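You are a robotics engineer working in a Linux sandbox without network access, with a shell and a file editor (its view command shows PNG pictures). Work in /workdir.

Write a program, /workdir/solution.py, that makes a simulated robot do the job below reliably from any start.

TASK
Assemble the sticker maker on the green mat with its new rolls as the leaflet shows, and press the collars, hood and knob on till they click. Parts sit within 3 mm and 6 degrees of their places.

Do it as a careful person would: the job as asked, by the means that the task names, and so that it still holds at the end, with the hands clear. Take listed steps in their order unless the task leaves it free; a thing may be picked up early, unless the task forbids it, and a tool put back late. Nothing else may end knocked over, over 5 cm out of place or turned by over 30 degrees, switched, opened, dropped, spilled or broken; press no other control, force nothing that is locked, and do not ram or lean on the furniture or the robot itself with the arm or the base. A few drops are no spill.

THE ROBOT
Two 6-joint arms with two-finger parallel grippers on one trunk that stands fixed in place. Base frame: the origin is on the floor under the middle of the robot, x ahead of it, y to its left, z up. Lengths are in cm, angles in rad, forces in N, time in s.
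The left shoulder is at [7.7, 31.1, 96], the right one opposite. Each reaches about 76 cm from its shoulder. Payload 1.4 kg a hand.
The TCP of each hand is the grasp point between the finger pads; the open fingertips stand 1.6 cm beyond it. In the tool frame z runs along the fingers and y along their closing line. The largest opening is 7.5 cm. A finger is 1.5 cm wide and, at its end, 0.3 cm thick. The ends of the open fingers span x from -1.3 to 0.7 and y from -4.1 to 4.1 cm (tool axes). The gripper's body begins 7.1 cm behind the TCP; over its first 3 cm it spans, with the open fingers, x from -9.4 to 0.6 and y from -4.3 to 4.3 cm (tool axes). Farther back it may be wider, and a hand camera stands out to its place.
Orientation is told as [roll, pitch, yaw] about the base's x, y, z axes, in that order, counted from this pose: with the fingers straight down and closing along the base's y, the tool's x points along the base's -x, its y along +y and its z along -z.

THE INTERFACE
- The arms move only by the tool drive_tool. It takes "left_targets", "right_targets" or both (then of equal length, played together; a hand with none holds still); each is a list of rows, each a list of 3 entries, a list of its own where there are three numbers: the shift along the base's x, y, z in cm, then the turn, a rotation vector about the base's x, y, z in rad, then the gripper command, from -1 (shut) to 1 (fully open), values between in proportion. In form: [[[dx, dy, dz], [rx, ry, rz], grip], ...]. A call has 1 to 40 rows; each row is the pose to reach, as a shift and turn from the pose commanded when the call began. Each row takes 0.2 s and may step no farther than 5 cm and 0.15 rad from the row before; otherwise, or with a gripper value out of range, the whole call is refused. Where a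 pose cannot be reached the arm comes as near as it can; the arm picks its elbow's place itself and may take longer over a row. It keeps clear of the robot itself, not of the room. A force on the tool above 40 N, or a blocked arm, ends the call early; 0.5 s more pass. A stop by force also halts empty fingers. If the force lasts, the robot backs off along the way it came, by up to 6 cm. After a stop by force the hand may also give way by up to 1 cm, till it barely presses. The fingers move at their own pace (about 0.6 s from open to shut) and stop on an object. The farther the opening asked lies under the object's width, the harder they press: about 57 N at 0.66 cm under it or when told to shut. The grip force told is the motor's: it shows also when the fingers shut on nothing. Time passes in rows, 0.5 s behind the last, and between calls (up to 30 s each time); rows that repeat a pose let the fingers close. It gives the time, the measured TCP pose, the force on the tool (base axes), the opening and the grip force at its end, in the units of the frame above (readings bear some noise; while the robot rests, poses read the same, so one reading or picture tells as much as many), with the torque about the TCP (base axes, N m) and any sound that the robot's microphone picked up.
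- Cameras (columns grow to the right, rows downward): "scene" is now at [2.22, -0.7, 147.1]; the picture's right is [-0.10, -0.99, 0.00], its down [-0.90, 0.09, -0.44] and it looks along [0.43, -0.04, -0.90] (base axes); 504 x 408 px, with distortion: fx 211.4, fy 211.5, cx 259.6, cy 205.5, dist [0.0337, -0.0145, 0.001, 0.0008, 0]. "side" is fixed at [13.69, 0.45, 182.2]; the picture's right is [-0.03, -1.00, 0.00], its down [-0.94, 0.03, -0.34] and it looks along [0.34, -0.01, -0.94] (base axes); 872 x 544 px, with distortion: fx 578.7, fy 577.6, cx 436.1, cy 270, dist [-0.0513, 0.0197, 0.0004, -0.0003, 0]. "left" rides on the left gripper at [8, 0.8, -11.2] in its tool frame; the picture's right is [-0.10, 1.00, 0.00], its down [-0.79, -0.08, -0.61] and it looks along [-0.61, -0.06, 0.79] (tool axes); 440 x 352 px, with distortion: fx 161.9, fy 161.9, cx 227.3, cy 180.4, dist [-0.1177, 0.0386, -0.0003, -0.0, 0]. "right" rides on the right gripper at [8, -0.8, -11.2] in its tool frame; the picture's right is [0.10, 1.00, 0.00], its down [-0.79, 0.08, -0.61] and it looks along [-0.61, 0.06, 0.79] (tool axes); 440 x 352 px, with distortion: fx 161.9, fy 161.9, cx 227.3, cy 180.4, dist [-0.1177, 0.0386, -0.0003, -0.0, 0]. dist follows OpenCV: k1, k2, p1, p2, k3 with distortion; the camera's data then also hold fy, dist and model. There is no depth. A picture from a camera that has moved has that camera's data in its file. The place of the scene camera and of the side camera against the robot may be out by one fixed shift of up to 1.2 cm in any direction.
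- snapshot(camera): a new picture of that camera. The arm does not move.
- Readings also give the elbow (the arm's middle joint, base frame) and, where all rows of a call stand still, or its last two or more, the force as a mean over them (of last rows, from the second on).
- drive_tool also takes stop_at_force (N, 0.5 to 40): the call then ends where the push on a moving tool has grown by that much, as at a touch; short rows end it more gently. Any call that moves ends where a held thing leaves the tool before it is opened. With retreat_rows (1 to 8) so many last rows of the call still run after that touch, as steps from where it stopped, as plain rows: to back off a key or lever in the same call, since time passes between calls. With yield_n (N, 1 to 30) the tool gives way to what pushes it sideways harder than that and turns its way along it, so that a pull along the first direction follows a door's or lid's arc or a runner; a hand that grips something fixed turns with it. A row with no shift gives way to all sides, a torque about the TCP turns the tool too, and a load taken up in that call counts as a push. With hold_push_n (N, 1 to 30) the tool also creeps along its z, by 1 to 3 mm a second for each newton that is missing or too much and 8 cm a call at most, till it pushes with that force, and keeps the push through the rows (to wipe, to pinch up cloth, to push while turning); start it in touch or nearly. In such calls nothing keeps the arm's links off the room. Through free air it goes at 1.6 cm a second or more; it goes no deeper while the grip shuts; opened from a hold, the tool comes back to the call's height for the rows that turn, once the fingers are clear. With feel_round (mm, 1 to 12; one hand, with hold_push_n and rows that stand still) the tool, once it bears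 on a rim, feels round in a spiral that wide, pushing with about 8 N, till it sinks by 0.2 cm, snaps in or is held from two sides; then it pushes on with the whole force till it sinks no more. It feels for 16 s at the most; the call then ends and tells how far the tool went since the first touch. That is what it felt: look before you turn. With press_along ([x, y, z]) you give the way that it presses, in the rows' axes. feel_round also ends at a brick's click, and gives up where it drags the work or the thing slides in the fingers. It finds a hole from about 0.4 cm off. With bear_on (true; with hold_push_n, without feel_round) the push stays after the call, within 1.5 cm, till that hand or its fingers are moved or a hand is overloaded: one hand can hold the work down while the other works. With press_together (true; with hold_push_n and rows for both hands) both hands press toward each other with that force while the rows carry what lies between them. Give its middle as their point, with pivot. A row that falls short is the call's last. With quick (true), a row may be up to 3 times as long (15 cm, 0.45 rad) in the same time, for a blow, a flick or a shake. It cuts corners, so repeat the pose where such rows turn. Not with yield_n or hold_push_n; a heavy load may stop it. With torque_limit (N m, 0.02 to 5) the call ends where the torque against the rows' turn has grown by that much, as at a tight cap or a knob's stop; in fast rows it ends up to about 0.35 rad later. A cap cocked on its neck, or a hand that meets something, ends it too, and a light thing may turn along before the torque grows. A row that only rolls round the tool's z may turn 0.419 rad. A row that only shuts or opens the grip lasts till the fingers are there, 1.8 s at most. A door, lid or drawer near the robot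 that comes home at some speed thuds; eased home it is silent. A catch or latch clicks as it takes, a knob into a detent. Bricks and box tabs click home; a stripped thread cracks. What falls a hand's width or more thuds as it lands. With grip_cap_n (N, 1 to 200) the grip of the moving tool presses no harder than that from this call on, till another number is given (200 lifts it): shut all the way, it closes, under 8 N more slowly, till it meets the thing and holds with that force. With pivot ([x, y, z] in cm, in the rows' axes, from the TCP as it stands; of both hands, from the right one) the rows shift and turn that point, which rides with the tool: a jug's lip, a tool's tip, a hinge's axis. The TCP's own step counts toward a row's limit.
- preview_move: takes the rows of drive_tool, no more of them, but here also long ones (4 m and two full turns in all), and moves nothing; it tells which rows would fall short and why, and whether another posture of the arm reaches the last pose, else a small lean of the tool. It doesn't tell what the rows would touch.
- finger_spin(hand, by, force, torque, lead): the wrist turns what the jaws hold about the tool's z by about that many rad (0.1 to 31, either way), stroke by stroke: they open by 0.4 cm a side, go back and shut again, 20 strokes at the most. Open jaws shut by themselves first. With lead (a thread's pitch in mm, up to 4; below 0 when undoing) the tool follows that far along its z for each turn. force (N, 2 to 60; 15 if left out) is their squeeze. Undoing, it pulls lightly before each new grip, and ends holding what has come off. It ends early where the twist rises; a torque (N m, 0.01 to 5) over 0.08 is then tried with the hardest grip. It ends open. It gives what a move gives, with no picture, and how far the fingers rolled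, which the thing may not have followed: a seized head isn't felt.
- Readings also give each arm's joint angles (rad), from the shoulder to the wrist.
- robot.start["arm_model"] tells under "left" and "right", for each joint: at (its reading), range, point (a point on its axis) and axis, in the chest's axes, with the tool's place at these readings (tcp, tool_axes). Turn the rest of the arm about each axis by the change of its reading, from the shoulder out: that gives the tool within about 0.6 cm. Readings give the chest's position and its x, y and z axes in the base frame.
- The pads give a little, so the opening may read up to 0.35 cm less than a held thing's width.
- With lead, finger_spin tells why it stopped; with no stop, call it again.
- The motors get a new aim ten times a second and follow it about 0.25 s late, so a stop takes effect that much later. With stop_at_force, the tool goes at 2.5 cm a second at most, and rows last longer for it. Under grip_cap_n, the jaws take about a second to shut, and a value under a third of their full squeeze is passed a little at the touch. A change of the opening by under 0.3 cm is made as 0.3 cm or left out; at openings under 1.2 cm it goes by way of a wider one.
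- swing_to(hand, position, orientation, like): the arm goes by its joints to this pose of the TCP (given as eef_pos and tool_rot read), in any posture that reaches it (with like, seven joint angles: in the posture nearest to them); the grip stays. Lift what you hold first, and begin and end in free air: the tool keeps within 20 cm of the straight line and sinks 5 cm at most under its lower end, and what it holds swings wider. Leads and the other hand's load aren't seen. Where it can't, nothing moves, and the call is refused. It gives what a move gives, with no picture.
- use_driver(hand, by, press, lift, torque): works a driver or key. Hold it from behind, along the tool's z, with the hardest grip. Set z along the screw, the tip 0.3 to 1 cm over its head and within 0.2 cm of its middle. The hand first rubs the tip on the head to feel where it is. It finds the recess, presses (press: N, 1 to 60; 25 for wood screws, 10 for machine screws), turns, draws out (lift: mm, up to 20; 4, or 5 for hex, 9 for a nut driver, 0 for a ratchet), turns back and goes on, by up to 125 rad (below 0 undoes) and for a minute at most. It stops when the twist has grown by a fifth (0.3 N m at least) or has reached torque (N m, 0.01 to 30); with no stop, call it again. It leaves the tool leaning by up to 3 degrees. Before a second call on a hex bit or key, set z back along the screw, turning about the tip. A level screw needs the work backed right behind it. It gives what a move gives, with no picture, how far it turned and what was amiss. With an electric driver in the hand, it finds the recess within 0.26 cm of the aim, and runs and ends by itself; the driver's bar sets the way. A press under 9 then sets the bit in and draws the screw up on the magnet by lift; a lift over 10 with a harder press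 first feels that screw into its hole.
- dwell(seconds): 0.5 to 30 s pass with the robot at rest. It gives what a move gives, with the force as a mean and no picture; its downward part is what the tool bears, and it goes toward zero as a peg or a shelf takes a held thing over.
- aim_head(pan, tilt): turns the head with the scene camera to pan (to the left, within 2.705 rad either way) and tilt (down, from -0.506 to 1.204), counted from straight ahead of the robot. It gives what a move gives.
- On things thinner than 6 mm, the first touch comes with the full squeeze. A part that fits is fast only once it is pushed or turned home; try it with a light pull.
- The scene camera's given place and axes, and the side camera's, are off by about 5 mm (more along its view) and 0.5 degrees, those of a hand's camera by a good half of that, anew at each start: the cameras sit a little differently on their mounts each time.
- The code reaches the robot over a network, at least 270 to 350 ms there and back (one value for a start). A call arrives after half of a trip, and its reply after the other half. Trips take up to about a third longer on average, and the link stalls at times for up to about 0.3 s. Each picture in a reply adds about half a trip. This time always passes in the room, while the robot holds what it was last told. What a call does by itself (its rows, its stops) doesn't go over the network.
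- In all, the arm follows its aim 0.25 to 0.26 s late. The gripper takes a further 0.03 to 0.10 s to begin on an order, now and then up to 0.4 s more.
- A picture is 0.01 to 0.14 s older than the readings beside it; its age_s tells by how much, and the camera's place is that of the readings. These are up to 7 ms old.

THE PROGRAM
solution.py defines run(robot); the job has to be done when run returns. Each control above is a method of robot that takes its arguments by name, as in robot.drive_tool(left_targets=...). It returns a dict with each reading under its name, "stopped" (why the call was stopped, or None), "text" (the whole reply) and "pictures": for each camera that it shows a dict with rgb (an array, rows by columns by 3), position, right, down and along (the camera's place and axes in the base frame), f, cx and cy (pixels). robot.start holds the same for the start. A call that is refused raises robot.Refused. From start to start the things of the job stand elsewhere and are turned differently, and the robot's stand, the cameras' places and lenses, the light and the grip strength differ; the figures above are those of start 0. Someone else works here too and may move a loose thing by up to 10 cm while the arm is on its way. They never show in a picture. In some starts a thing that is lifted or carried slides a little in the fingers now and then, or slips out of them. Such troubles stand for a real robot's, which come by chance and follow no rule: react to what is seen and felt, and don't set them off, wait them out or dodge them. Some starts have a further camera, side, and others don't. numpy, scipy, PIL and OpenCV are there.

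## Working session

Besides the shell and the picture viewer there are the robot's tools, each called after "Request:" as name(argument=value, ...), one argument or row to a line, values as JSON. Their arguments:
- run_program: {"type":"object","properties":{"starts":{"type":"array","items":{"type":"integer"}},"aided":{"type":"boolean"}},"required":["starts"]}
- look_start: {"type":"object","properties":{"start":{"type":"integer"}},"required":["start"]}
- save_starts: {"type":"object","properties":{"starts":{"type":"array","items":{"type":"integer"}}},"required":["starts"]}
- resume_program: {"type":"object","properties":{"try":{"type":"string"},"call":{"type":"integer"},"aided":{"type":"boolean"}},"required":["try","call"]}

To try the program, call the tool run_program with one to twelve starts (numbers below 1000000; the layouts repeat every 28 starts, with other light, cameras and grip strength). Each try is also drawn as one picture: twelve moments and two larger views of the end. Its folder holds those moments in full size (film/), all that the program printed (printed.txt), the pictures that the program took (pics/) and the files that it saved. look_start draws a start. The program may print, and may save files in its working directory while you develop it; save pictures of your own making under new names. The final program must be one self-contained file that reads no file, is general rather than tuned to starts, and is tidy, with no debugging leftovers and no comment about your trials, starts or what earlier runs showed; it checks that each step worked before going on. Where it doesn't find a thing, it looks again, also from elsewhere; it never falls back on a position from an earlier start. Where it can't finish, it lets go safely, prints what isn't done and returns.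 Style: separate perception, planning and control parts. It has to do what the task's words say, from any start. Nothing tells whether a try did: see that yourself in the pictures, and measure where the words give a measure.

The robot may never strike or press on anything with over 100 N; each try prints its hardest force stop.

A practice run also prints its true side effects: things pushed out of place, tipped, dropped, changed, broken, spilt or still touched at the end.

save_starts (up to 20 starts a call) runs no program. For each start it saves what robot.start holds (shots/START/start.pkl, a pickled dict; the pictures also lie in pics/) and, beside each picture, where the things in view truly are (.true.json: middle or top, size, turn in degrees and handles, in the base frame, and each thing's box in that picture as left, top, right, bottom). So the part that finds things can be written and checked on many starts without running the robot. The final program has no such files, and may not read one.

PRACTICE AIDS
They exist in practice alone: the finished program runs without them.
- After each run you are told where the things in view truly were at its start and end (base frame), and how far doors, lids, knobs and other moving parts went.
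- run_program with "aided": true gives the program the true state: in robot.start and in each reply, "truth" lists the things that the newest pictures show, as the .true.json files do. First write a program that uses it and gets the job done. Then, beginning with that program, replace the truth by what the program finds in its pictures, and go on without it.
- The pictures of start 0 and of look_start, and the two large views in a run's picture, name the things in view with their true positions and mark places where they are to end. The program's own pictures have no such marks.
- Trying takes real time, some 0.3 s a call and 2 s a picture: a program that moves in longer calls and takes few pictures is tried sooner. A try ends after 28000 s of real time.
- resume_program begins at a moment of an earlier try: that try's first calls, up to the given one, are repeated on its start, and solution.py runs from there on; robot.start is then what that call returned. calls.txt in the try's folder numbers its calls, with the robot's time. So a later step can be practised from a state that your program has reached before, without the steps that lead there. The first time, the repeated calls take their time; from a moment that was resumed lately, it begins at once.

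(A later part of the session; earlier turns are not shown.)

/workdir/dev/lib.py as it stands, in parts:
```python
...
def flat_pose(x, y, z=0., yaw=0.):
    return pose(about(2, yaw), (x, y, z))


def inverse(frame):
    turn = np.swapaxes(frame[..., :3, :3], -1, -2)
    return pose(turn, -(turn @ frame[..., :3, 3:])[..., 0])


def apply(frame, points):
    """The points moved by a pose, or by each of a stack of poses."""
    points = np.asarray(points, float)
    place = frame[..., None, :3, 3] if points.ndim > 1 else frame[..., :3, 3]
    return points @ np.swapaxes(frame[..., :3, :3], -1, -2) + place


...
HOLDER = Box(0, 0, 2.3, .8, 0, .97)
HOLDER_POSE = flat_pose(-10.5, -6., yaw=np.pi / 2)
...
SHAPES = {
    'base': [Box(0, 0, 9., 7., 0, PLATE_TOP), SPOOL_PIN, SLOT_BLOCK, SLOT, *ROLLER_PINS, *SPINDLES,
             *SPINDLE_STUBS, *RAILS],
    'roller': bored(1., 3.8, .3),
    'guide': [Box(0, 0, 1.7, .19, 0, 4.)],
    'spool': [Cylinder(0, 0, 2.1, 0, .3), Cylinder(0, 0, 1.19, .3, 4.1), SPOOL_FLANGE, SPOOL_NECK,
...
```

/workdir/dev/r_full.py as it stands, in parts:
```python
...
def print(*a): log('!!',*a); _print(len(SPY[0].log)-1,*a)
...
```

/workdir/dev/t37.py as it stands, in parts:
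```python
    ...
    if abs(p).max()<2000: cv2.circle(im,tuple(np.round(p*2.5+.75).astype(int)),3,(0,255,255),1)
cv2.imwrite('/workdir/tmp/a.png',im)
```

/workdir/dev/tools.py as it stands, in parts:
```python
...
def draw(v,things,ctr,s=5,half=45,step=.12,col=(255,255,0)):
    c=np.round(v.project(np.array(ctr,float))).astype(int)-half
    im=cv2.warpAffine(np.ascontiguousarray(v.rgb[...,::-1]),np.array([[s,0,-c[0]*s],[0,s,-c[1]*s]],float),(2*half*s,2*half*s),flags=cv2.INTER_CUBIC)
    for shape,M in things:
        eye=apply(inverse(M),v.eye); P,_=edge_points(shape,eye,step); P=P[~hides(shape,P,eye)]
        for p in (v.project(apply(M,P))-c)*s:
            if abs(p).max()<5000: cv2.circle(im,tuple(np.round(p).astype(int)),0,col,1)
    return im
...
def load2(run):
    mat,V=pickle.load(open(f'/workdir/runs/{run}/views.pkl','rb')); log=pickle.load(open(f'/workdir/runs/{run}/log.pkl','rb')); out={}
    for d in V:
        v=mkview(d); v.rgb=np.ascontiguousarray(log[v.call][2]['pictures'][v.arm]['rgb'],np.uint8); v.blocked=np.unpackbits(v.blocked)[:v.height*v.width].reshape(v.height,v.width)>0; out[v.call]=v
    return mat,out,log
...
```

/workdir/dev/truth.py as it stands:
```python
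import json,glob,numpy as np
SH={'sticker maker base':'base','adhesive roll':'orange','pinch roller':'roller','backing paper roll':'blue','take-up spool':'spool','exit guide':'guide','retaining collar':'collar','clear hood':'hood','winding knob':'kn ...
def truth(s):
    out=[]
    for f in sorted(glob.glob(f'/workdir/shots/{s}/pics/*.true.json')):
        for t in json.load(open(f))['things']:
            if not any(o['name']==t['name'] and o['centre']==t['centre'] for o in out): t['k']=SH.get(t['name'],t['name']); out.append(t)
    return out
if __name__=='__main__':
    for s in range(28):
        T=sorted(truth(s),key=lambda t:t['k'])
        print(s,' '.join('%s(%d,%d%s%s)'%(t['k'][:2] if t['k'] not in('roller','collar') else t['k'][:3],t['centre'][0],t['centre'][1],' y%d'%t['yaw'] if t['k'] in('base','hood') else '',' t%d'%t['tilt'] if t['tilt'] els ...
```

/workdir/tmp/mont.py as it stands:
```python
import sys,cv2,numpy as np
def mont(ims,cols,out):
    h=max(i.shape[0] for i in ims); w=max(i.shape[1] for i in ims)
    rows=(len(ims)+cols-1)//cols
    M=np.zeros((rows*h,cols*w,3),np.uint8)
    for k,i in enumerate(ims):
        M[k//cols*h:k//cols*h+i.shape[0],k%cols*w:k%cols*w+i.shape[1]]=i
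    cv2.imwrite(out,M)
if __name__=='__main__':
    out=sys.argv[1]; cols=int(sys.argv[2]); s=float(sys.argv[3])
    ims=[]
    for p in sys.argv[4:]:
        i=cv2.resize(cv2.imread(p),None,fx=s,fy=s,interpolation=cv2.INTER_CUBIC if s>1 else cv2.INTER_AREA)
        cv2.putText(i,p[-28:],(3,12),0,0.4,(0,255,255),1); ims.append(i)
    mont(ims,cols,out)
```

```bash
cd /workdir; cat src/70_skills.py
```

```text
# =============================================================================================
# Control: looking, picking, setting down and fitting
# =============================================================================================

# Viewpoints of the left hand as target x, y and yaw; the right hand's are mirrored.
SURVEYS = ([(-7, 27, 0), (9, 27, 0), (0, 32, 1.2), (0, 14, -1.2), (10, 6, -.4), (-8, 4, -.4), (-2, -2, -1.5)],
           [(-15, 36, .8), (2, 40, .3), (17, 34, .2), (18, 16, -.2), (17, 0, -.5), (2, 12, 0), (-15, 14, -1.2),
            (-15, -2, -1.2)])
PARKED = np.array([24., 47., 98.])
SLIDE_MARGIN = 9
PRESS_FORCES = (7, 13, 19, 25, 31)
# Where a part is aimed in turn, from where its pin is seen, until it goes on.
PECKS = [(0, 0)] * 3 + [(.02 * k ** .7 * np.cos(2.4 * k), .02 * k ** .7 * np.sin(2.4 * k)) for k in range(2, 17)]


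class Load:
    """A held part: its pose in the tool's frame, and how a fit to the camera's picture first saw it."""

    def __init__(self, part, frame, seen, hold, width):
        self.part, self.frame, self.seen, self.width = part, frame, seen, width
        self.origin, self.hold_width, self.tried = part.frame, hold.width, False

    @property
    def hold(self):
        return Hold(inverse(self.frame), self.hold_width, 0)


def between_pads(kind, held, hold):
    """The held pose with a round part's axis squared to the pads and centred between them."""
    if kind not in ROUND:
        return held
    gripped = UP * apply(hold.frame, .8 * UP)[2]
    turn = turn_onto(held[:3, 2], unit(held[:3, 2] * [1, 0, 1])) @ held[:3, :3]
    return pose(turn, apply(held, gripped) * [1, 0, 1] - turn @ gripped)


class Worker:
    """Works with one hand at a time, while the other waits at its side of the table."""

    def __init__(self, robot):
        self.robot, self.scene = robot, Scene()
        self.arms = [Arm(robot, name) for name in SIDES]
        self.arm = self.load = None

    # ---- Moving about ----

    def balls(self):
        opening = max(self.arm.width, (self.arm.grip + 1) * FULL_OPENING / 2)
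        balls = gripper_balls(round(opening, 1), self.arm.side)
        return np.r_[balls, part_balls(self.load.part.kind, self.load.frame)] if self.load else balls

    def travel(self, goal):
        self.arm.swing(safe_route(self.arm, goal, self.balls(), self.scene.obstacles(), 4. if self.load else 11.))

    def go_above(self, tool, least):
        self.travel(raised(tool, self.balls(), self.scene.obstacles(), least))

    def rise(self, by):
        self.arm.move(shifted(self.arm.pose, by * UP), 2.)

    def park(self):
        if self.arm:
            self.travel(self.arm.model.from_base @ pose(tool_turn(0), PARKED * [1, self.arm.side, 1]))
            self.arm = None

    def use(self, arm):
        if arm is not self.arm:
            self.park()
            self.arm = arm

    # ---- Looking ----

    def look(self):
        """Takes a picture, and checks the held part and the loose ones against it."""
        view = self.arm.look()
        if self.load:
            self.check_load(view)
            view.blocked = view.blocked | silhouette(view, [(self.load.part.shape, self.tool_in(view) @ self.load.frame)])
        if view.on_grid:
            self.scene.add(view)
        return view

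    def tool_in(self, view):
        return view.frame @ inverse(self.arm.mount)

    def check_grip(self):
        if self.load and self.arm.width < self.load.width - min(.4, .6 * self.load.width):
            part, self.load = self.load.part, None
            self.scene.lose(part, self.arm.pose[:3, 3])
            raise Mishap('the %s slipped out of the fingers' % part.kind)

    def check_load(self, view):
        """Follows the held part if it has slid in the fingers."""
        self.check_grip()
        load = self.load
        still, moved = (fit_in_hand(load.part.kind, load.seen.frame, view, self.arm.mount, self.scene.things(), slack)
                        for slack in (.1, 1.))
        slide = twist_between(load.seen.frame, moved.frame)
        size = max(length(slide[:3]), 3 * length(slide[3:]))
        self.note('inhand', slide, still, moved, load, view)
        if moved.support > still.support + SLIDE_MARGIN and size > .1:
            print('The %s has slid in the fingers.' % load.part.kind)
            load.frame, load.seen = moved.frame @ inverse(load.seen.frame) @ load.frame, moved
            if size > .5:
                raise Mishap('the hold on the %s has to be planned anew' % load.part.kind)

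    def note(self, *facts):
        pass

    def look_at(self, target, yaw, far):
        tool = viewpoint(self.arm, np.asarray(target, float), yaw, far, self.balls(), self.scene.obstacles())
        if tool is not None:
            self.travel(tool)
            return self.look()

    def survey(self, arm, targets):
        self.use(arm)
        arm.aim_opening(FULL_OPENING)
        views = [self.look_at([x, y * arm.side, 0], yaw * arm.side, 26) for x, y, yaw in targets]
        return [view for view in views if view]

    def look_around(self, point, far):
        """Pictures of a place from three directions, with the nearer hand unless one holds a part."""
        def offset(arm):
            return point[:2] - apply(arm.model.from_base, shoulder(arm.side))[:2]

        if not self.load:
            self.use(min(self.arms, key=lambda arm: length(offset(arm)) - 4 * (arm is self.arm)))
            self.arm.aim_opening(FULL_OPENING)
        bearing = np.arctan2(*offset(self.arm)[::-1])
        for turn in (-.7, 0, .7):
            self.look_at(np.r_[point[:2], 1.], bearing + turn, far)

    def find(self, part):
        """Looks for a lost part where it last was, and then all over the table from ever new places."""
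        part.searches += 1
        if part.last_seen is not None:
            self.look_around(part.last_seen, 26)
        searches = [] if self.load else [(arm, targets) for targets in SURVEYS[::-1] for arm in self.arms]
        while not self.scene.find(part):
            if not searches:
                return False
            self.survey(*searches.pop(0))
        part.searches = 0
        return True

    def inspect(self, part):
        """A closer look at a part that leans or lies."""
        self.look_around(apply(part.frame, middle_of(part.kind)), 17)
        if not self.scene.find(part) and part.frame is not None:
            self.scene.lose(part)

    def refit(self, part, view):
        """Brings a resting part's pose up to date from a close picture; tells how far that moved it."""
        if part.lost:
            raise Mishap('the %s has been moved' % part.kind)
        views, before = [view], part.frame
        if view.on_grid and not is_upright(before):
            earlier = [(v, v.blocked) for v in self.scene.views[part.valid_from:-1]]
            views += [v for v, _ in closest_sights(earlier, before[:3, 3], 3)]
        is_base = part is self.scene.base
        shape = self.scene.assembly() if is_base else part.shape
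        others = self.scene.things(part, *[p for p in self.scene.parts if is_base and p.seat is not None])
        near, wide = (refined(shape, before, views, others, reaches) for reaches in ((2, 1.5, 1.5), (5, 4, 3, 2, 1.5, 1.5)))
        fit = wide if wide.support > near.support + .03 else near
        self.note('refit', part, twist_between(before, fit.frame), fit, view)
        if fit.support < (.27 if part.kind == 'hood' else .38):
            self.scene.lose(part)
            raise Mishap('the %s is not where it was' % part.kind)
        if not is_base or fit.count > 200:
            part.frame = fit.frame
        return length(part.frame[:3, 3] - before[:3, 3])

    # ---- Handling ----

    def pick(self, part, leg):
        arm, hold = leg.arm, leg.hold
        self.use(arm)
        spin = inverse(part.frame) @ leg.take
        arm.aim_opening(hold.width + 2 * FINGER_GAP)
        self.go_above(leg.take @ hold.frame, 3.5)
        if self.refit(part, self.look()) > 1:
            raise Mishap('the %s has shifted' % part.kind)
        arm.move(shifted(part.frame @ spin @ hold.frame, 2.5 * UP), 2.)
        self.refit(part, self.look())
        arm.settle(shifted(part.frame @ spin @ hold.frame, 1.2 * UP), .15, 2)
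        arm.settle(part.frame @ spin @ hold.frame, .12, 3)
        self.refit(part, self.look())
        left = arm.settle(part.frame @ spin @ hold.frame, .15, 2)
        self.note('grasp', twist_between(arm.pose, part.frame @ spin @ hold.frame))
        if left > .5:
            raise Mishap('the hand does not get to the %s' % part.kind)
        arm.set_opening(0)
        if not max(hold.width - .55, .03) < arm.width < hold.width + .3:
            self.scene.lose(part)
            raise Mishap('the fingers did not shut on the %s' % part.kind)
        view, others = arm.look(), self.scene.things(part) + self.scene.furniture[:1]
        rest = refined(part.shape, part.frame, [view], others).frame
        held = between_pads(part.kind, inverse(self.tool_in(view)) @ rest @ spin, hold)
        self.note('held', twist_between(inverse(hold.frame), held), twist_between(inverse(self.tool_in(view)) @ rest @ spin, held), arm.width)
        self.load = Load(part, held, fit_in_hand(part.kind, held, view, arm.mount, others), hold, arm.width)
        part.frame, part.held = None, True
        self.rise(2.5)
        self.look()

    def tool_for(self, frame, height=0.):
        """The tool's pose that has the held part by this height above a pose."""
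        return shifted(frame, height * UP) @ inverse(self.load.frame)

    def let_go(self):
        width, self.load = self.load.hold_width, None
        self.arm.set_opening(width + 2 * FINGER_GAP)
        self.rise(5.)

    def put_down(self, frame):
        part, arm = self.load.part, self.arm
        self.go_above(self.tool_for(frame), 1.5)
        self.look()
        arm.settle(self.tool_for(frame, .7), .15, 3)
        self.look()
        arm.settle(self.tool_for(frame, .35), .15, 2)
        arm.move(self.tool_for(frame, -.15), .2)
        rest = arm.pose @ self.load.frame
        axis = UP if tilt_of(frame) < 1 else unit(rest[:3, 2] * [1, 1, 0])
        turn = turn_onto(rest[:3, 2], axis) @ rest[:3, :3] if part.kind in ROUND else frame[:3, :3]
        spot = apply(rest, middle_of(part.kind) * (tilt_of(frame) > 1))[:2]
        self.scene.set_down(part, rested(part.kind, turn[None], spot[None], [])[0])
        self.let_go()
        self.refit(part, self.look())

    def offset_from(self, frame):
        """How far the held part lies beside a pose, and how high above it."""
        offset = (self.arm.pose @ self.load.frame)[:3, 3] - frame[:3, 3]
        return length(offset[:2]), offset[2]

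    def sink_to(self, frame, height):
        self.arm.steer(self.tool_for(frame), max(self.offset_from(frame)[1] - height, 0))

    def press(self, forces, clicks=np.inf):
        """Pushes straight down ever harder, until there are more clicks than these, and eases off."""
        arm, lead = self.arm, np.zeros(6)
        point = (arm.pose @ self.load.frame)[:3, 3]
        for goal in [arm.lead_for(-force * UP, point) for force in forces]:
            arm.drive(np.outer([.33, .66, 1, 1], goal - lead))
            lead = goal
            self.note('press', arm.clicks)
            if arm.clicks > clicks:
                break
        arm.drive(np.outer([.33, .66, 1, 1], -lead))

    def thread(self, step, seat):
        """Gets the held part's bore over its pin in short pecks; the seat is given in the base's frame."""
        arm, base = self.arm, self.scene.base
        for number, aside in enumerate(PECKS):
            if arm.settle(self.tool_for(base.frame @ seat, step.clear + 1.1), .15, 3) > .7:
                raise Mishap('the hand does not get to the place of the %s' % step.kind)
            if number % 3 == 0:
                self.refit(base, self.look())
            aim = shifted(base.frame @ seat, np.r_[aside, 0])
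            for height in (step.clear + .65, step.clear + .25):
                self.sink_to(aim, height)
            self.note('hover', twist_between(base.frame @ seat, arm.pose @ self.load.frame))
            self.sink_to(aim, step.entry - .45)
            self.note('touch', twist_between(base.frame @ seat, arm.pose @ self.load.frame))
            beside, height = self.offset_from(aim)
            if height > step.entry - .25 and beside < .2:
                self.press([3])
                self.note('pushed', twist_between(base.frame @ seat, arm.pose @ self.load.frame))
                beside, height = self.offset_from(aim)
            self.check_grip()
            if height < step.entry - .25 and beside < .3:
                return
            self.rise(1.2 + step.clear - step.entry)
        raise Mishap('the %s does not go onto its place' % step.kind)

    def push_home(self, step, seat, attempt):
        """Takes a threaded part down to its seat; one that clicks is pressed until it does."""
        clicks = self.arm.clicks
        for height in np.linspace(self.offset_from(seat)[1], 0, int(step.entry / 1.3) + 2)[1:]:
            self.sink_to(seat, height)
        self.note('lowered', twist_between(seat, self.arm.pose @ self.load.frame))
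        if step.clicks:
            self.press(PRESS_FORCES, clicks)
        elif self.offset_from(seat)[1] > .15:
            self.press([3 + 4 * attempt])
        self.note('pressed', twist_between(seat, self.arm.pose @ self.load.frame))

    def fit(self, step, seat):
        """Puts the held part on its seat, presses it home, lets go and sees that it sits."""
        arm, base, load = self.arm, self.scene.base, self.load
        self.go_above(self.tool_for(base.frame @ seat), step.clear + 1.5)
        clicks = arm.clicks
        if self.refit(base, self.look()) > 1:
            raise Mishap('the base has shifted')
        load.tried = True
        self.thread(step, seat)
        for attempt in range(3):
            self.push_home(step, base.frame @ seat, attempt)
            if step.clicks and arm.clicks == clicks:
                self.look()
                continue
            load.part.seat, load.part.held = step.seat, False
            self.let_go()
            gap = self.gap_under(load.part, self.look())
            if gap < .25:
                return
            arm.settle(shifted(base.frame @ seat, gap * UP) @ inverse(load.frame), .12, 4)
            arm.set_opening(0)
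            self.load, load.part.seat, load.part.held = load, None, True
            self.check_grip()
        raise Mishap('the %s does not go home' % step.kind)

    def gap_under(self, part, view):
        """How high a part is seen to stand above its seat."""
        seat = self.scene.frame_of(part)
        others = [thing for thing in self.scene.things(part) if thing[0] is not SHAPES['hood']]
        fits = [fit_edges(part.shape, shifted(seat, gap * UP), [view], [.07, .07, .3, .02, .02, .02], others, (4, 3, 2, 1.5, 1.5))
                for gap in (0, .6, 1.2, 1.8, 2.4, 3.)]
        fit = max(fits, key=lambda fit: fit.support + .1 * (fit is fits[0]))
        self.note('seated', part, twist_between(seat, fit.frame), fit, view, [round(f.support, 2) for f in fits])
        if fit.support < .25:
            self.scene.lose(part)
            raise Mishap('the %s does not sit in its place' % part.kind)
        return fit.frame[2, 3] - seat[2, 3]

    def set_aside(self):
        """Puts the held part down on a free spot of the mat, at worst just as it hangs in the fingers."""
        part, here = self.load.part, self.arm.pose @ self.load.frame
        frames, costs = relay_poses(self.scene, part, here[:3, 3], False)
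        choices = [lookalikes(part.kind, frame) for frame in [self.load.origin, *frames]]
        costs = np.repeat([3., *costs], [len(choice) for choice in choices])
        frame = plan_held(self.scene, part, np.concatenate(choices), self.arm, self.load.hold, costs)
        if frame is None:
            turns = about(2, np.radians([0, -30, 30])) @ here[:3, :3]
            frames, costs = free_poses(part.kind, turns, self.scene.things() + self.scene.furniture, 20, 4., here[:3, 3])
            frame = plan_held(self.scene, part, frames, self.arm, self.load.hold, costs) if len(frames) else None
        self.put_down(self.load.origin if frame is None else frame)

    def recover(self):
        """Gets the hand clear after a mishap, with the part still in it if it has not slipped out."""
        for _ in range(3):
            try:
                self.check_grip()
                if not self.load and self.arm.grip < -.99:
                    self.arm.set_opening(max(self.arm.width, 1.) + 2 * FINGER_GAP)
                self.arm.move(raised(self.arm.pose, self.balls(), self.scene.obstacles(), 1.), 2.)
                return
            except Mishap as mishap:
                print('Note: %s.' % mishap)


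# =============================================================================================
# Control: the job
# =============================================================================================

class Assembler(Worker):

    def find_table(self):
        """Parks the hands, finds the mat and surveys what lies on and around it."""
        for arm in self.arms:
            arm.swing([pose(tool_turn(0), PARKED * [1, arm.side, 1])])
        for aim in (None, (0, 1.1), (.3, 1.), (-.3, 1.)):
            if aim:
                self.robot.aim_head(pan=aim[0], tilt=aim[1])
            mat, greenness = find_mat(View(self.robot.snapshot(camera='scene')['pictures']['scene']))
            if greenness > .35:
                break
        else:
            raise Impasse('the green mat is not to be seen')
        for arm in self.arms:
            arm.model = ArmModel(arm.side, mat)
        for arm in self.arms:
            views = self.survey(arm, SURVEYS[0])
            arm.mount = fit_mount(arm.told_mount, views, arm.width)[0]
        leaflet = find_leaflet(self.scene.views)
        self.scene.furniture += [leaflet] if leaflet else []
        for part in self.scene.parts:
            self.scene.find(part)
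        return True

    def find_lost(self, needed):
        """Looks for the lost parts. The job can go on without those that it does not need yet."""
        for part in self.scene.parts:
            if part.lost and not part.searches:
                self.find(part)
        for kind in ('base', needed):
            parts = [part for part in self.scene.parts if part.kind == kind and part.seat is None]
            while all(part.lost for part in parts) and not self.find(parts[0]):
                if self.load:
                    self.set_aside()
                elif parts[0].searches > 2:
                    raise Impasse('the %s is not to be found' % kind)

    def seat_base(self):
        """Moves the base if it overhangs the mat or lies too far off to work on."""
        self.find_lost('base')
        if self.load:
            self.set_aside()
            return False
        goals, costs = base_goals(self.scene, self.arms)
        leg = plan_leg(self.scene, self.scene.base, goals, self.arms, costs) if len(goals) else None
        if leg:
            self.note('leg', self.scene.base, leg)
            self.pick(self.scene.base, leg)
            self.put_down(leg.put)
        return True

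    def advance(self, step):
        """One carry toward a step; tells whether that has done it."""
        scene = self.scene
        self.find_lost(step.kind)
        if self.load:
            goals = lookalikes(step.kind, scene.base.frame @ step.seat)
            put = None if self.load.tried else plan_held(scene, self.load.part, goals, self.arm, self.load.hold)
            if put is None:
                self.set_aside()
                return False
        else:
            parts = [part for part in scene.parts if part.kind == step.kind and part.frame is not None]
            goals = lookalikes(step.kind, scene.base.frame @ step.seat)
            legs = [(plan_leg(scene, part, goals, self.arms), part) for part in parts]
            if not any(leg for leg, _ in legs):
                raise Impasse('there is no way to take the %s to its place' % step.kind)
            leg, part = min([pair for pair in legs if pair[0]], key=lambda pair: pair[0].cost)
            if not is_upright(part.frame) and part.inspected != part.valid_from:
                part.inspected = part.valid_from
                self.inspect(part)
                return False
            self.note('leg', part, leg)
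            seat = inverse(scene.base.frame) @ leg.put
            self.pick(part, leg)
            if not leg.last:
                self.put_down(leg.put)
                return False
            if scene.base.lost:
                raise Mishap('the base has been moved')
            put = scene.base.frame @ seat
        self.fit(step, inverse(scene.base.frame) @ put)
        return True

    def persist(self, action, *arguments):
        """Repeats an action until it is done, getting over mishaps."""
        for _ in range(14):
            try:
                if action(*arguments):
                    return
            except Mishap as mishap:
                print('Note: %s.' % mishap)
                self.recover()
        raise Impasse('too much went amiss')

    def assemble(self):
        self.persist(self.find_table)
        self.persist(self.seat_base)
        for step in STEPS:
            self.persist(self.advance, step)

    def withdraw(self):
        """Sets down what the hand may still hold, and takes the hand clear."""
        if self.load:
            self.set_aside()
        self.park()
        return True

    def undone(self):
        seats = [part.seat for part in self.scene.parts]
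        return [step.kind for step in STEPS if not any(seat is step.seat for seat in seats)]


def run(robot):
    assembler = Assembler(robot)
    for stage in (assembler.assemble, lambda: assembler.persist(assembler.withdraw)):
        try:
            stage()
        except Impasse as impasse:
            print('Cannot go on: %s.' % impasse)
    undone = assembler.undone()
    print('Not fitted: %s.' % ', '.join(undone) if undone else 'The sticker maker is assembled.')
```

View /workdir/start0/pics/000_side.png

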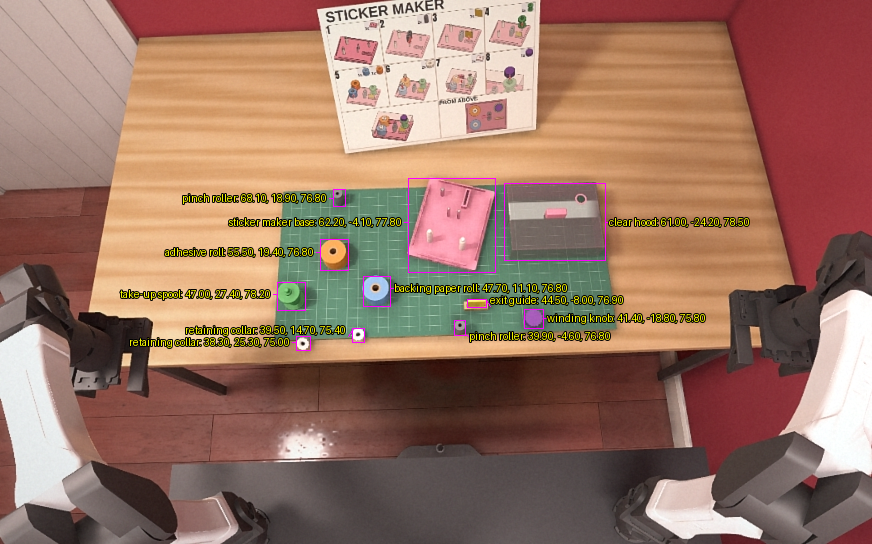

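```bash
cd /workdir; ls dev runs shots | head -150; cat dev/t17.py; cat dev/spy.py
```

```text
dev:
__pycache__
basex.pkl
build.py
cams1.pkl
cams2.pkl
cams3.pkl
camsL.pkl
colors.pkl
ex.py
fit.py
grid.py
kin.py
lib.py
r_common.py
r_full.py
r_survey.py
r_sys.py
r_t1.py
r_t2.py
r_t3.py
r_t4.py
r_t5.py
r_x.py
slides.py
spy.py
t1.py
t10.py
t11.py
t12.py
t13.py
t14.py
t15.py
t16.py
t17.py
t2.py
t20.py
t21.py
t22.py
t23.py
t24.py
t25.py
t26.py
t27.py
t28.py
t29.py
t3.py
t30.py
t31.py
t32.py
t33.py
t34.py
t35.py
t36.py
t37.py
t4.py
t5.py
t6.py
t7.py
t8.py
t9.py
tools.py
truth.py
vis.py

runs:
003_start1
004_start1
005_start1
005_start18
006_start1
007_start1
008_start1
009_start1
010_start1
010_start9
011_start0
011_start12
011_start13
011_start14
011_start15
011_start17
011_start18
011_start20
011_start25
011_start27
011_start4
011_start5
012_start1
013_start1
014_start1
015_start1
016_start1
016_start2
017_start11
017_start7
018_start11
018_start7
019_start11
019_start7
020_start11
020_start2
020_start7
021_start11
021_start14
021_start7
021_start8
022_start0
022_start1
022_start2
022_start3
022_start5
022_start6
022_start7
022_start8

shots:
0
1
10
11
12
13
14
15
16
17
18
19
2
20
21
22
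23
24
25
26
27
3
4
5
6
7
8
9
from tools import *
from truth import truth
class A: pass
def scene_of(s):
    T=truth(s); g=[t for t in T if t['k']=='guide'][0]; m=[t for t in T if t['k']=='mat']
    mat=flat_pose(*m[0]['centre'],np.radians(m[0]['yaw']+90)) if m else flat_pose(g['centre'][0]+10.5,g['centre'][1]+6,74.9)
    sc=Scene(); used=[]
    for p in sc.parts:
        t=[t for t in T if KIND.get(t['name'])==p.kind and id(t) not in used][0]; used.append(id(t)); c=apply(inverse(mat),t['centre'])
        R=about(2,np.radians(t['yaw'])-yaw_of(mat))
        if t['tilt']>3:
            k=np.argmax(abs(c[:2])-MAT_HALF); R=rotation(np.radians(t['tilt'])*np.cross(UP,np.eye(3)[k]*np.sign(c[k])))
            p.frame=pose(R,c-R@middle_of(p.kind))
        else: p.frame=pose(R,[c[0],c[1],0])
    sc.furniture.append(([Box(1.,0,1.,21,-1,30)],pose(about(1,.38),(24.5 if s in(4,9) else 22,-8,-.9))))
    arms=[]
    for n,sd in SIDES.items():
        a=A(); a.name=n; a.side=sd; a.model=ArmModel(sd,mat); arms.append(a)
    return sc,arms,mat
def desc(T): 
    z=T[:3,2]; return 'y%4.0f p%3.0f'%(np.degrees(np.arctan2(-T[0,1],T[1,1])),np.degrees(np.arcsin(-T[2,0])))
def one(s):
    sc,arms,mat=scene_of(s); out='%d:'%s; t0=time.time()
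    for st in STEPS:
        for it in range(4):
            goals=lookalikes(st.kind,sc.base.frame@st.seat)
            c=[(plan_leg(sc,p,goals,arms),p) for p in sc.parts if p.kind==st.kind and p.seat is None]
            c=[x for x in c if x[0]]
            if not c: out+=' [%s FAIL]'%st.kind; p=[p for p in sc.parts if p.kind==st.kind and p.seat is None][0]; p.seat=st.seat; p.frame=None; break
            leg,p=min(c,key=lambda x:x[0].cost)
            if V: out+='\n  %-14s %5s c%.1f w%.1f take %s %s put %s %s %s'%(st.kind,leg.arm.name,leg.cost,leg.hold.width,desc(leg.take@leg.hold.frame),leg.take[:2,3],desc(leg.put@leg.hold.frame),leg.put[:2,3],'' if leg.last else 'relay t%.0f'%np.degrees(tilt_of(leg.put)))
            elif it==0: out+=' %s %.0f'%(st.kind[:3],leg.cost)
            if leg.last: p.seat=st.seat; p.frame=None; break
            p.frame=leg.put if tilt_of(leg.put)>1 else flat_pose(*leg.put[:2,3],0,yaw_of(leg.put))
    return out+'  %.0fs'%(time.time()-t0)
V=len(sys.argv)>1
if __name__=='__main__':
    from multiprocessing import Pool
    print({k:len(holds_for(k)) for k in HANDLES})
    for o in Pool(2).imap(one,[int(a) for a in sys.argv[1:]] or range(28)): print(o,flush=True)
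import pickle
np.set_printoptions(precision=2,suppress=True,linewidth=170)
class Spy:
    def __init__(s,robot):
        s.r=robot; s.start=robot.start; s.Refused=robot.Refused; s.log=[('start',{},robot.start)]; s.truth=robot.start.get('truth')
    def __getattr__(s,n):
        def f(**k):
            r=getattr(s.r,n)(**k); s.log.append((n,k,r))
            if r.get('truth'): s.truth=r['truth']
            return r
        return f
    def save(s): pickle.dump(s.log,open('log.pkl','wb'))
```

```bash
cd /workdir/dev; cat truth.py; python - <<'E'
from tools import *
from truth import truth
for s in range(28):
    T=truth(s); g=[t for t in T if t['k']=='guide'][0]; m=[t for t in T if t['k']=='mat']
    if m:
        mat=flat_pose(*m[0]['centre'],np.radians(m[0]['yaw']+90))
        print(s,np.round(m[0]['centre'],1),m[0]['yaw'],apply(inverse(mat),g['centre']),g['yaw'],g['tilt'])
    else: print(s,'no mat',g['centre'],g['yaw'])
print(set(t['name'] for s in range(28) for t in truth(s)))
E
```

```text
import json,glob,numpy as np
SH={'sticker maker base':'base','adhesive roll':'orange','pinch roller':'roller','backing paper roll':'blue','take-up spool':'spool','exit guide':'guide','retaining collar':'collar','clear hood':'hood','winding knob':'knob','green project board':'mat'}
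def truth(s):
    out=[]
    for f in sorted(glob.glob(f'/workdir/shots/{s}/pics/*.true.json')):
        for t in json.load(open(f))['things']:
            if not any(o['name']==t['name'] and o['centre']==t['centre'] for o in out): t['k']=SH.get(t['name'],t['name']); out.append(t)
    return out
if __name__=='__main__':
    for s in range(28):
        T=sorted(truth(s),key=lambda t:t['k'])
        print(s,' '.join('%s(%d,%d%s%s)'%(t['k'][:2] if t['k'] not in('roller','collar') else t['k'][:3],t['centre'][0],t['centre'][1],' y%d'%t['yaw'] if t['k'] in('base','hood') else '',' t%d'%t['tilt'] if t['tilt'] else '') for t in T if t['k']!='guide'))
0 no mat [44.5, -8.0, 76.9] -90.0
1 [40.   3.  74.9] -90.0 [-10.5  -6.    2. ] -90.0 0
2 [39.3 -4.9 74.9] -90.0 [-10.6  -5.9   2. ] -90.0 0
3 [45.   3.  74.9] -90.0 [-10.5  -6.    2. ] -90.0 0
4 [50.  -7.  74.9] -90.0 [-10.5  -6.    2. ] -90.0 0
5 [39.3 -1.8 74.9] -89.0 [-10.5   -5.92   2.  ] -89.0 0
6 [49.8  8.1 74.9] -91.0 [-10.6   -5.99   2.  ] -91.0 0
7 [44.9 -1.6 74.9] -89.0 [-10.51  -6.02   2.  ] -89.0 0
8 [44.9  3.  74.9] -91.0 [-10.5   -5.98   2.  ] -91.0 0
9 [54.7  6.3 74.9] -92.0 [-10.5   -5.97   2.  ] -92.0 0
10 [49.8 -8.3 74.9] -90.0 [-10.4  -6.    2. ] -90.0 0
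11 [40.2  4.6 74.9] -90.0 [-10.4  -6.1   2. ] -90.0 0
12 [40.  -2.  74.9] -90.0 [-10.5  -6.    2. ] -90.0 0
13 [45.  -2.  74.9] -90.0 [-10.5  -6.    2. ] -90.0 0
14 [ 43.8 -14.1  74.9] -89.0 [-10.51  -6.02   2.  ] -89.0 0
15 [45.2  3.5 74.9] -91.0 [-10.6   -5.89   2.  ] -91.0 0
16 [ 45.  -12.   74.9] -90.0 [-10.5  -6.    2. ] -90.0 0
17 [40.   3.  74.9] -90.0 [-10.5  -6.    2. ] -90.0 0
18 [50.   3.  74.9] -90.0 [-10.5  -6.    2. ] -90.0 0
19 no mat [43.3, -10.9, 76.9] -90.0
20 [40.  -2.  74.9] -90.0 [-10.5  -6.    2. ] -90.0 0
21 [50.   3.  74.9] -90.0 [-10.5  -6.    2. ] -90.0 0
22 [ 50.2 -12.6  74.9] -91.0 [-10.5   -5.88   2.  ] -91.0 0
23 [49.7 -1.7 74.9] -92.0 [-10.5   -5.87   2.  ] -92.0 0
24 [45.   7.  74.9] -88.0 [-10.52  -6.04   2.  ] -88.0 0
25 [55.1 -2.9 74.9] -91.0 [-10.5   -5.98   2.  ] -91.0 0
26 [44.9 -3.6 74.9] -88.0 [-10.52  -6.04   2.  ] -88.0 0
27 [40.   3.  74.9] -90.0 [-10.5  -6.    2. ] -90.0 0
{'pinch roller', 'retaining collar', 'green project board', 'sticker maker base', 'exit guide', 'clear hood', 'sticker maker leaflet', 'winding knob', 'backing paper roll', 'adhesive roll', 'take-up spool'}
```

```bash
cd /workdir; for s in 5 6; do echo == $s; grep -n -A28 'LEG guide' runs/022_start$s/log.txt | head -40 | cut -c1-170; done
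```

```text
== 5
65: 160 LEG guide left c5.1 w3.4 take y0 p15 [-10.48  -6.  ] t0 put y-66 p15 [9.95 4.78] t0 
66- 162    refit guide [-0.5 0.0 -0.0 | -0.0 -0.0 -0.5] 0.77 n67 T(0.2 0.8 0.0 t0/0) 
67- 164    refit guide [0.3 0.2 -0.0 | -0.0 -0.0 -0.7] 0.60 n71 T(-0.0 0.6 0.0 t0/0) 
68- 167    refit guide [3.2 -0.5 0.0 | -0.0 0.0 1.5] 0.52 n88 T(-3.2 1.1 -0.0 t0/0) 
69- 168    grasp [1.4 -0.6 2.6 | -0.4 -0.3 0.5]
70- 170    held [-1.6 -1.5 -2.6 | 2.5 -0.3 8.4] [0.0 0.0 0.0 | 0.0 0.0 0.0] 3.31
71- 172    inhand [4.3 2.3 -10.1 | 0.3 3.8 -0.8] 0.58>0.65/0.68 n70 w3.27 T(-1.8 1.7 -0.0 t0/1) 
72- 174    inhand [4.6 1.3 -7.0 | 0.5 3.8 -0.7] 0.33>0.35/0.68 n73 w3.27 T(0.9 1.2 0.1 t1/0) 
73- 174    refit base [-0.3 -0.2 -0.0 | 0.0 -0.0 -0.0] 0.67 n699  
74- 176    inhand [-4.6 1.2 1.3 | 0.0 -9.2 0.4] 0.42>0.53/0.68 n72 w3.27 T(1.5 0.4 0.2 t0/0) 
75- 176    refit base [-0.0 -0.0 -0.0 | -0.0 -0.0 0.0] 0.67 n675  
76- 178    hover [0.2 0.5 12.0 | -0.1 0.1 -0.2]
77- 179    touch [0.3 -0.7 10.5 | -0.0 -0.1 -0.1]
78- 180    press 0 [-0.8, 0.0, 4.9]
79- 181    pushed [0.5 -0.2 10.5 | -0.0 -0.2 -0.1]
80- 186    hover [2.0 -0.9 17.0 | -0.2 -0.6 -0.1]
81- 187    touch [0.9 0.0 10.4 | -0.2 -0.4 0.2]
82- 188    press 0 [2.3, -1.6, 5.3]
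83- 189    pushed [0.2 -1.1 10.2 | -0.1 -0.4 0.2]
84- 194    hover [-0.9 -0.0 15.7 | 0.0 0.2 -0.1]
85- 195    touch [0.4 -0.8 10.7 | -0.2 -0.4 -0.1]
86- 196    press 0 [-1.8, 1.5, 3.7]
87- 197    pushed [1.2 -0.5 11.0 | -0.3 -0.7 -0.1]
88- 201    inhand [-4.0 1.1 0.4 | -0.2 -0.1 0.7] 0.51>0.58/0.68 n72 w3.27 T(0.7 0.7 -0.2 t0/0) 
89- 201    refit base [0.0 0.0 -0.0 | -0.0 -0.0 0.0] 0.65 n677  
90- 203    hover [0.9 -0.4 13.1 | 0.0 -0.0 -0.1]
91- 204    touch [0.3 -0.0 10.3 | -0.2 -0.2 0.2]
92- 205    press 0 [-1.1, 1.3, 5.3]
93- 206    pushed [0.9 -0.0 10.1 | -0.3 -0.4 0.3]
--
158: 321 LEG guide left c5.1 w3.4 take y0 p15 [-10.09  -6.1 ] t0 put y-66 p15 [9.93 4.76] t0 
159- 323    refit guide [1.7 2.5 0.0 | 0.0 0.0 -1.0] 0.53 n67 T(-1.8 0.2 10.0 t0/0) 
160- 325    refit guide [1.1 -0.3 0.0 | 0.0 0.0 0.8] 0.58 n83 T(-2.9 0.5 10.0 t0/0) 
161- 330    refit guide [1.0 -0.0 0.0 | 0.0 -0.0 -0.1] 0.55 n88 T(-3.9 0.5 10.0 t0/0) 
162- 330    grasp [0.1 0.0 -0.1 | 0.3 0.1 -0.1]
163- 332    held [-6.6 -0.4 1.8 | -0.1 0.1 0.9] [0.0 0.0 0.0 | 0.0 0.0 0.0] 3.27
164- 334    inhand [3.0 0.6 -3.1 | 0.5 7.0 -0.8] 0.44>0.45/0.48 n55 w3.27 T(-10.9 0.6 9.8 t1/1) 
165- 336    inhand [2.3 0.5 -1.2 | 0.5 2.1 -0.7] 0.34>0.44/0.48 n54 w3.27 T(-3.3 9.3 10.4 t1/1) 
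166- 336    refit base [-0.0 0.0 -0.0 | -0.0 -0.0 -0.1] 0.69 n715  
167- 338    inhand [6.2 0.4 -2.3 | 0.1 8.9 -0.0] 0.40>0.65/0.48 n61 w3.27 T(-3.2 9.2 9.8 t1/0) 
== 6
49: 115 LEG guide left c4.8 w3.4 take y0 p5 [-10.48  -5.98] t0 put y-92 p5 [-3.53 -0.29] t0 
50- 117    refit guide [-0.6 0.1 0.0 | 0.0 0.0 -0.2] 0.63 n68 T(-0.5 -0.1 0.0 t0/0) 
51- 119    refit guide [0.2 -0.2 0.0 | -0.0 0.0 0.6] 0.67 n74 T(-0.7 0.1 0.0 t0/0) 
52- 122    refit guide [0.0 0.0 -0.0 | 0.0 -0.0 -0.0] 0.55 n72 T(-0.7 0.1 0.0 t0/0) 
53- 122    grasp [0.6 0.2 1.9 | -0.1 -0.1 -0.2]
54- 124    held [-2.2 -0.1 -2.4 | 1.3 -0.0 13.1] [0.0 0.0 0.0 | 0.0 0.0 0.0] 3.3
55- 126    inhand [3.3 -0.9 -5.8 | -0.6 -5.3 0.3] 0.30>0.39/0.34 n66 w3.30 T(-1.2 0.8 -0.5 t0/0) 
56- 128    inhand [4.9 -0.6 -1.3 | 0.2 20.3 -0.3] 0.33>0.71/0.34 n71 w3.30 T(-0.6 1.4 -0.1 t0/0) 
57- 128    refit base [-0.2 0.2 0.0 | -0.0 -0.0 -0.0] 0.66 n615  
58- 131    inhand [-2.4 -0.6 -4.5 | 0.0 -16.1 0.1] 0.30>0.62/0.34 n58 w3.30 T(-0.6 1.4 0.4 t0/0) 
59- 131    refit base [0.1 0.1 0.0 | -0.0 -0.0 0.1] 0.64 n598  
60- 133    hover [-1.1 -0.4 15.5 | -0.1 -0.0 -0.1]
61- 134    touch [0.6 -1.1 10.7 | -0.2 -0.1 0.0]
62- 135    press 0 [-1.8, 0.5, 4.0]
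63- 136    pushed [0.5 -2.1 10.7 | -0.4 0.0 -0.1]
64- 140    hover [1.2 -0.8 17.6 | -0.2 -0.3 0.1]
65- 141    touch [1.7 -0.9 11.1 | -0.3 -0.6 0.2]
66- 142    press 0 [-0.1, 1.1, 5.6]
67- 143    pushed [1.6 -1.0 11.1 | -0.4 -0.5 0.2]
68- 149    hover [0.3 0.3 16.3 | -0.2 -0.3 -0.2]
69- 150    touch [1.0 -0.9 10.8 | -0.2 -0.3 -0.1]
70- 151    press 0 [0.6, -0.8, 6.8]
71- 152    pushed [1.3 -1.0 10.9 | -0.1 -0.4 0.0]
72- 156    inhand [0.8 -0.9 -10.0 | -0.1 -19.3 0.3] 0.37>0.60/0.34 n57 w3.30 T(-0.4 1.3 -0.0 t0/0) 
73- 156    refit base [-0.2 0.0 0.0 | -0.0 -0.0 0.0] 0.63 n596  
74- 158    hover [1.9 -1.2 18.4 | -0.3 -0.6 -0.0]
75- 159    touch [0.8 -0.3 10.8 | -0.1 -0.4 -0.0]
76- 160    press 0 [0.7, -1.0, 6.7]
77- 161    pushed [1.0 0.5 10.3 | -0.2 -0.3 0.1]
```

```bash
cd /workdir/dev; cat /workdir/tmp/mont.py; python - <<'E'
from tools import *
ims=[]
for run,calls in (('022_start5',(162,164,167,170,172,176)),('022_start6',(117,119,122,124,126,131))):
    mat,V,log=load2(run)
    for c in calls:
        if c not in V: print('no',c); continue
        v=V[c]
        ctr=[-10.5,-6,2.] if c in(162,164,167,170,117,119,122,124) else None
        th=[([SHAPES['guide'][0],HOLDER],HOLDER_POSE)] if ctr else []
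        if ctr is None: ctr=(v.frame@inverse(v.mount))[:3,3]
        im=draw(v,th,ctr,4,48,.25); cv2.putText(im,str(c),(4,16),0,.6,(0,255,255),2); ims.append(im)
cv2.imwrite('/workdir/tmp/a.png',np.vstack([np.hstack(ims[i:i+4]) for i in range(0,12,4)]))
E
```

```text
import sys,cv2,numpy as np
def mont(ims,cols,out):
    h=max(i.shape[0] for i in ims); w=max(i.shape[1] for i in ims)
    rows=(len(ims)+cols-1)//cols
    M=np.zeros((rows*h,cols*w,3),np.uint8)
    for k,i in enumerate(ims):
        M[k//cols*h:k//cols*h+i.shape[0],k%cols*w:k%cols*w+i.shape[1]]=i
    cv2.imwrite(out,M)
if __name__=='__main__':
    out=sys.argv[1]; cols=int(sys.argv[2]); s=float(sys.argv[3])
    ims=[]
    for p in sys.argv[4:]:
        i=cv2.resize(cv2.imread(p),None,fx=s,fy=s,interpolation=cv2.INTER_CUBIC if s>1 else cv2.INTER_AREA)
        cv2.putText(i,p[-28:],(3,12),0,0.4,(0,255,255),1); ims.append(i)
    mont(ims,cols,out)
```

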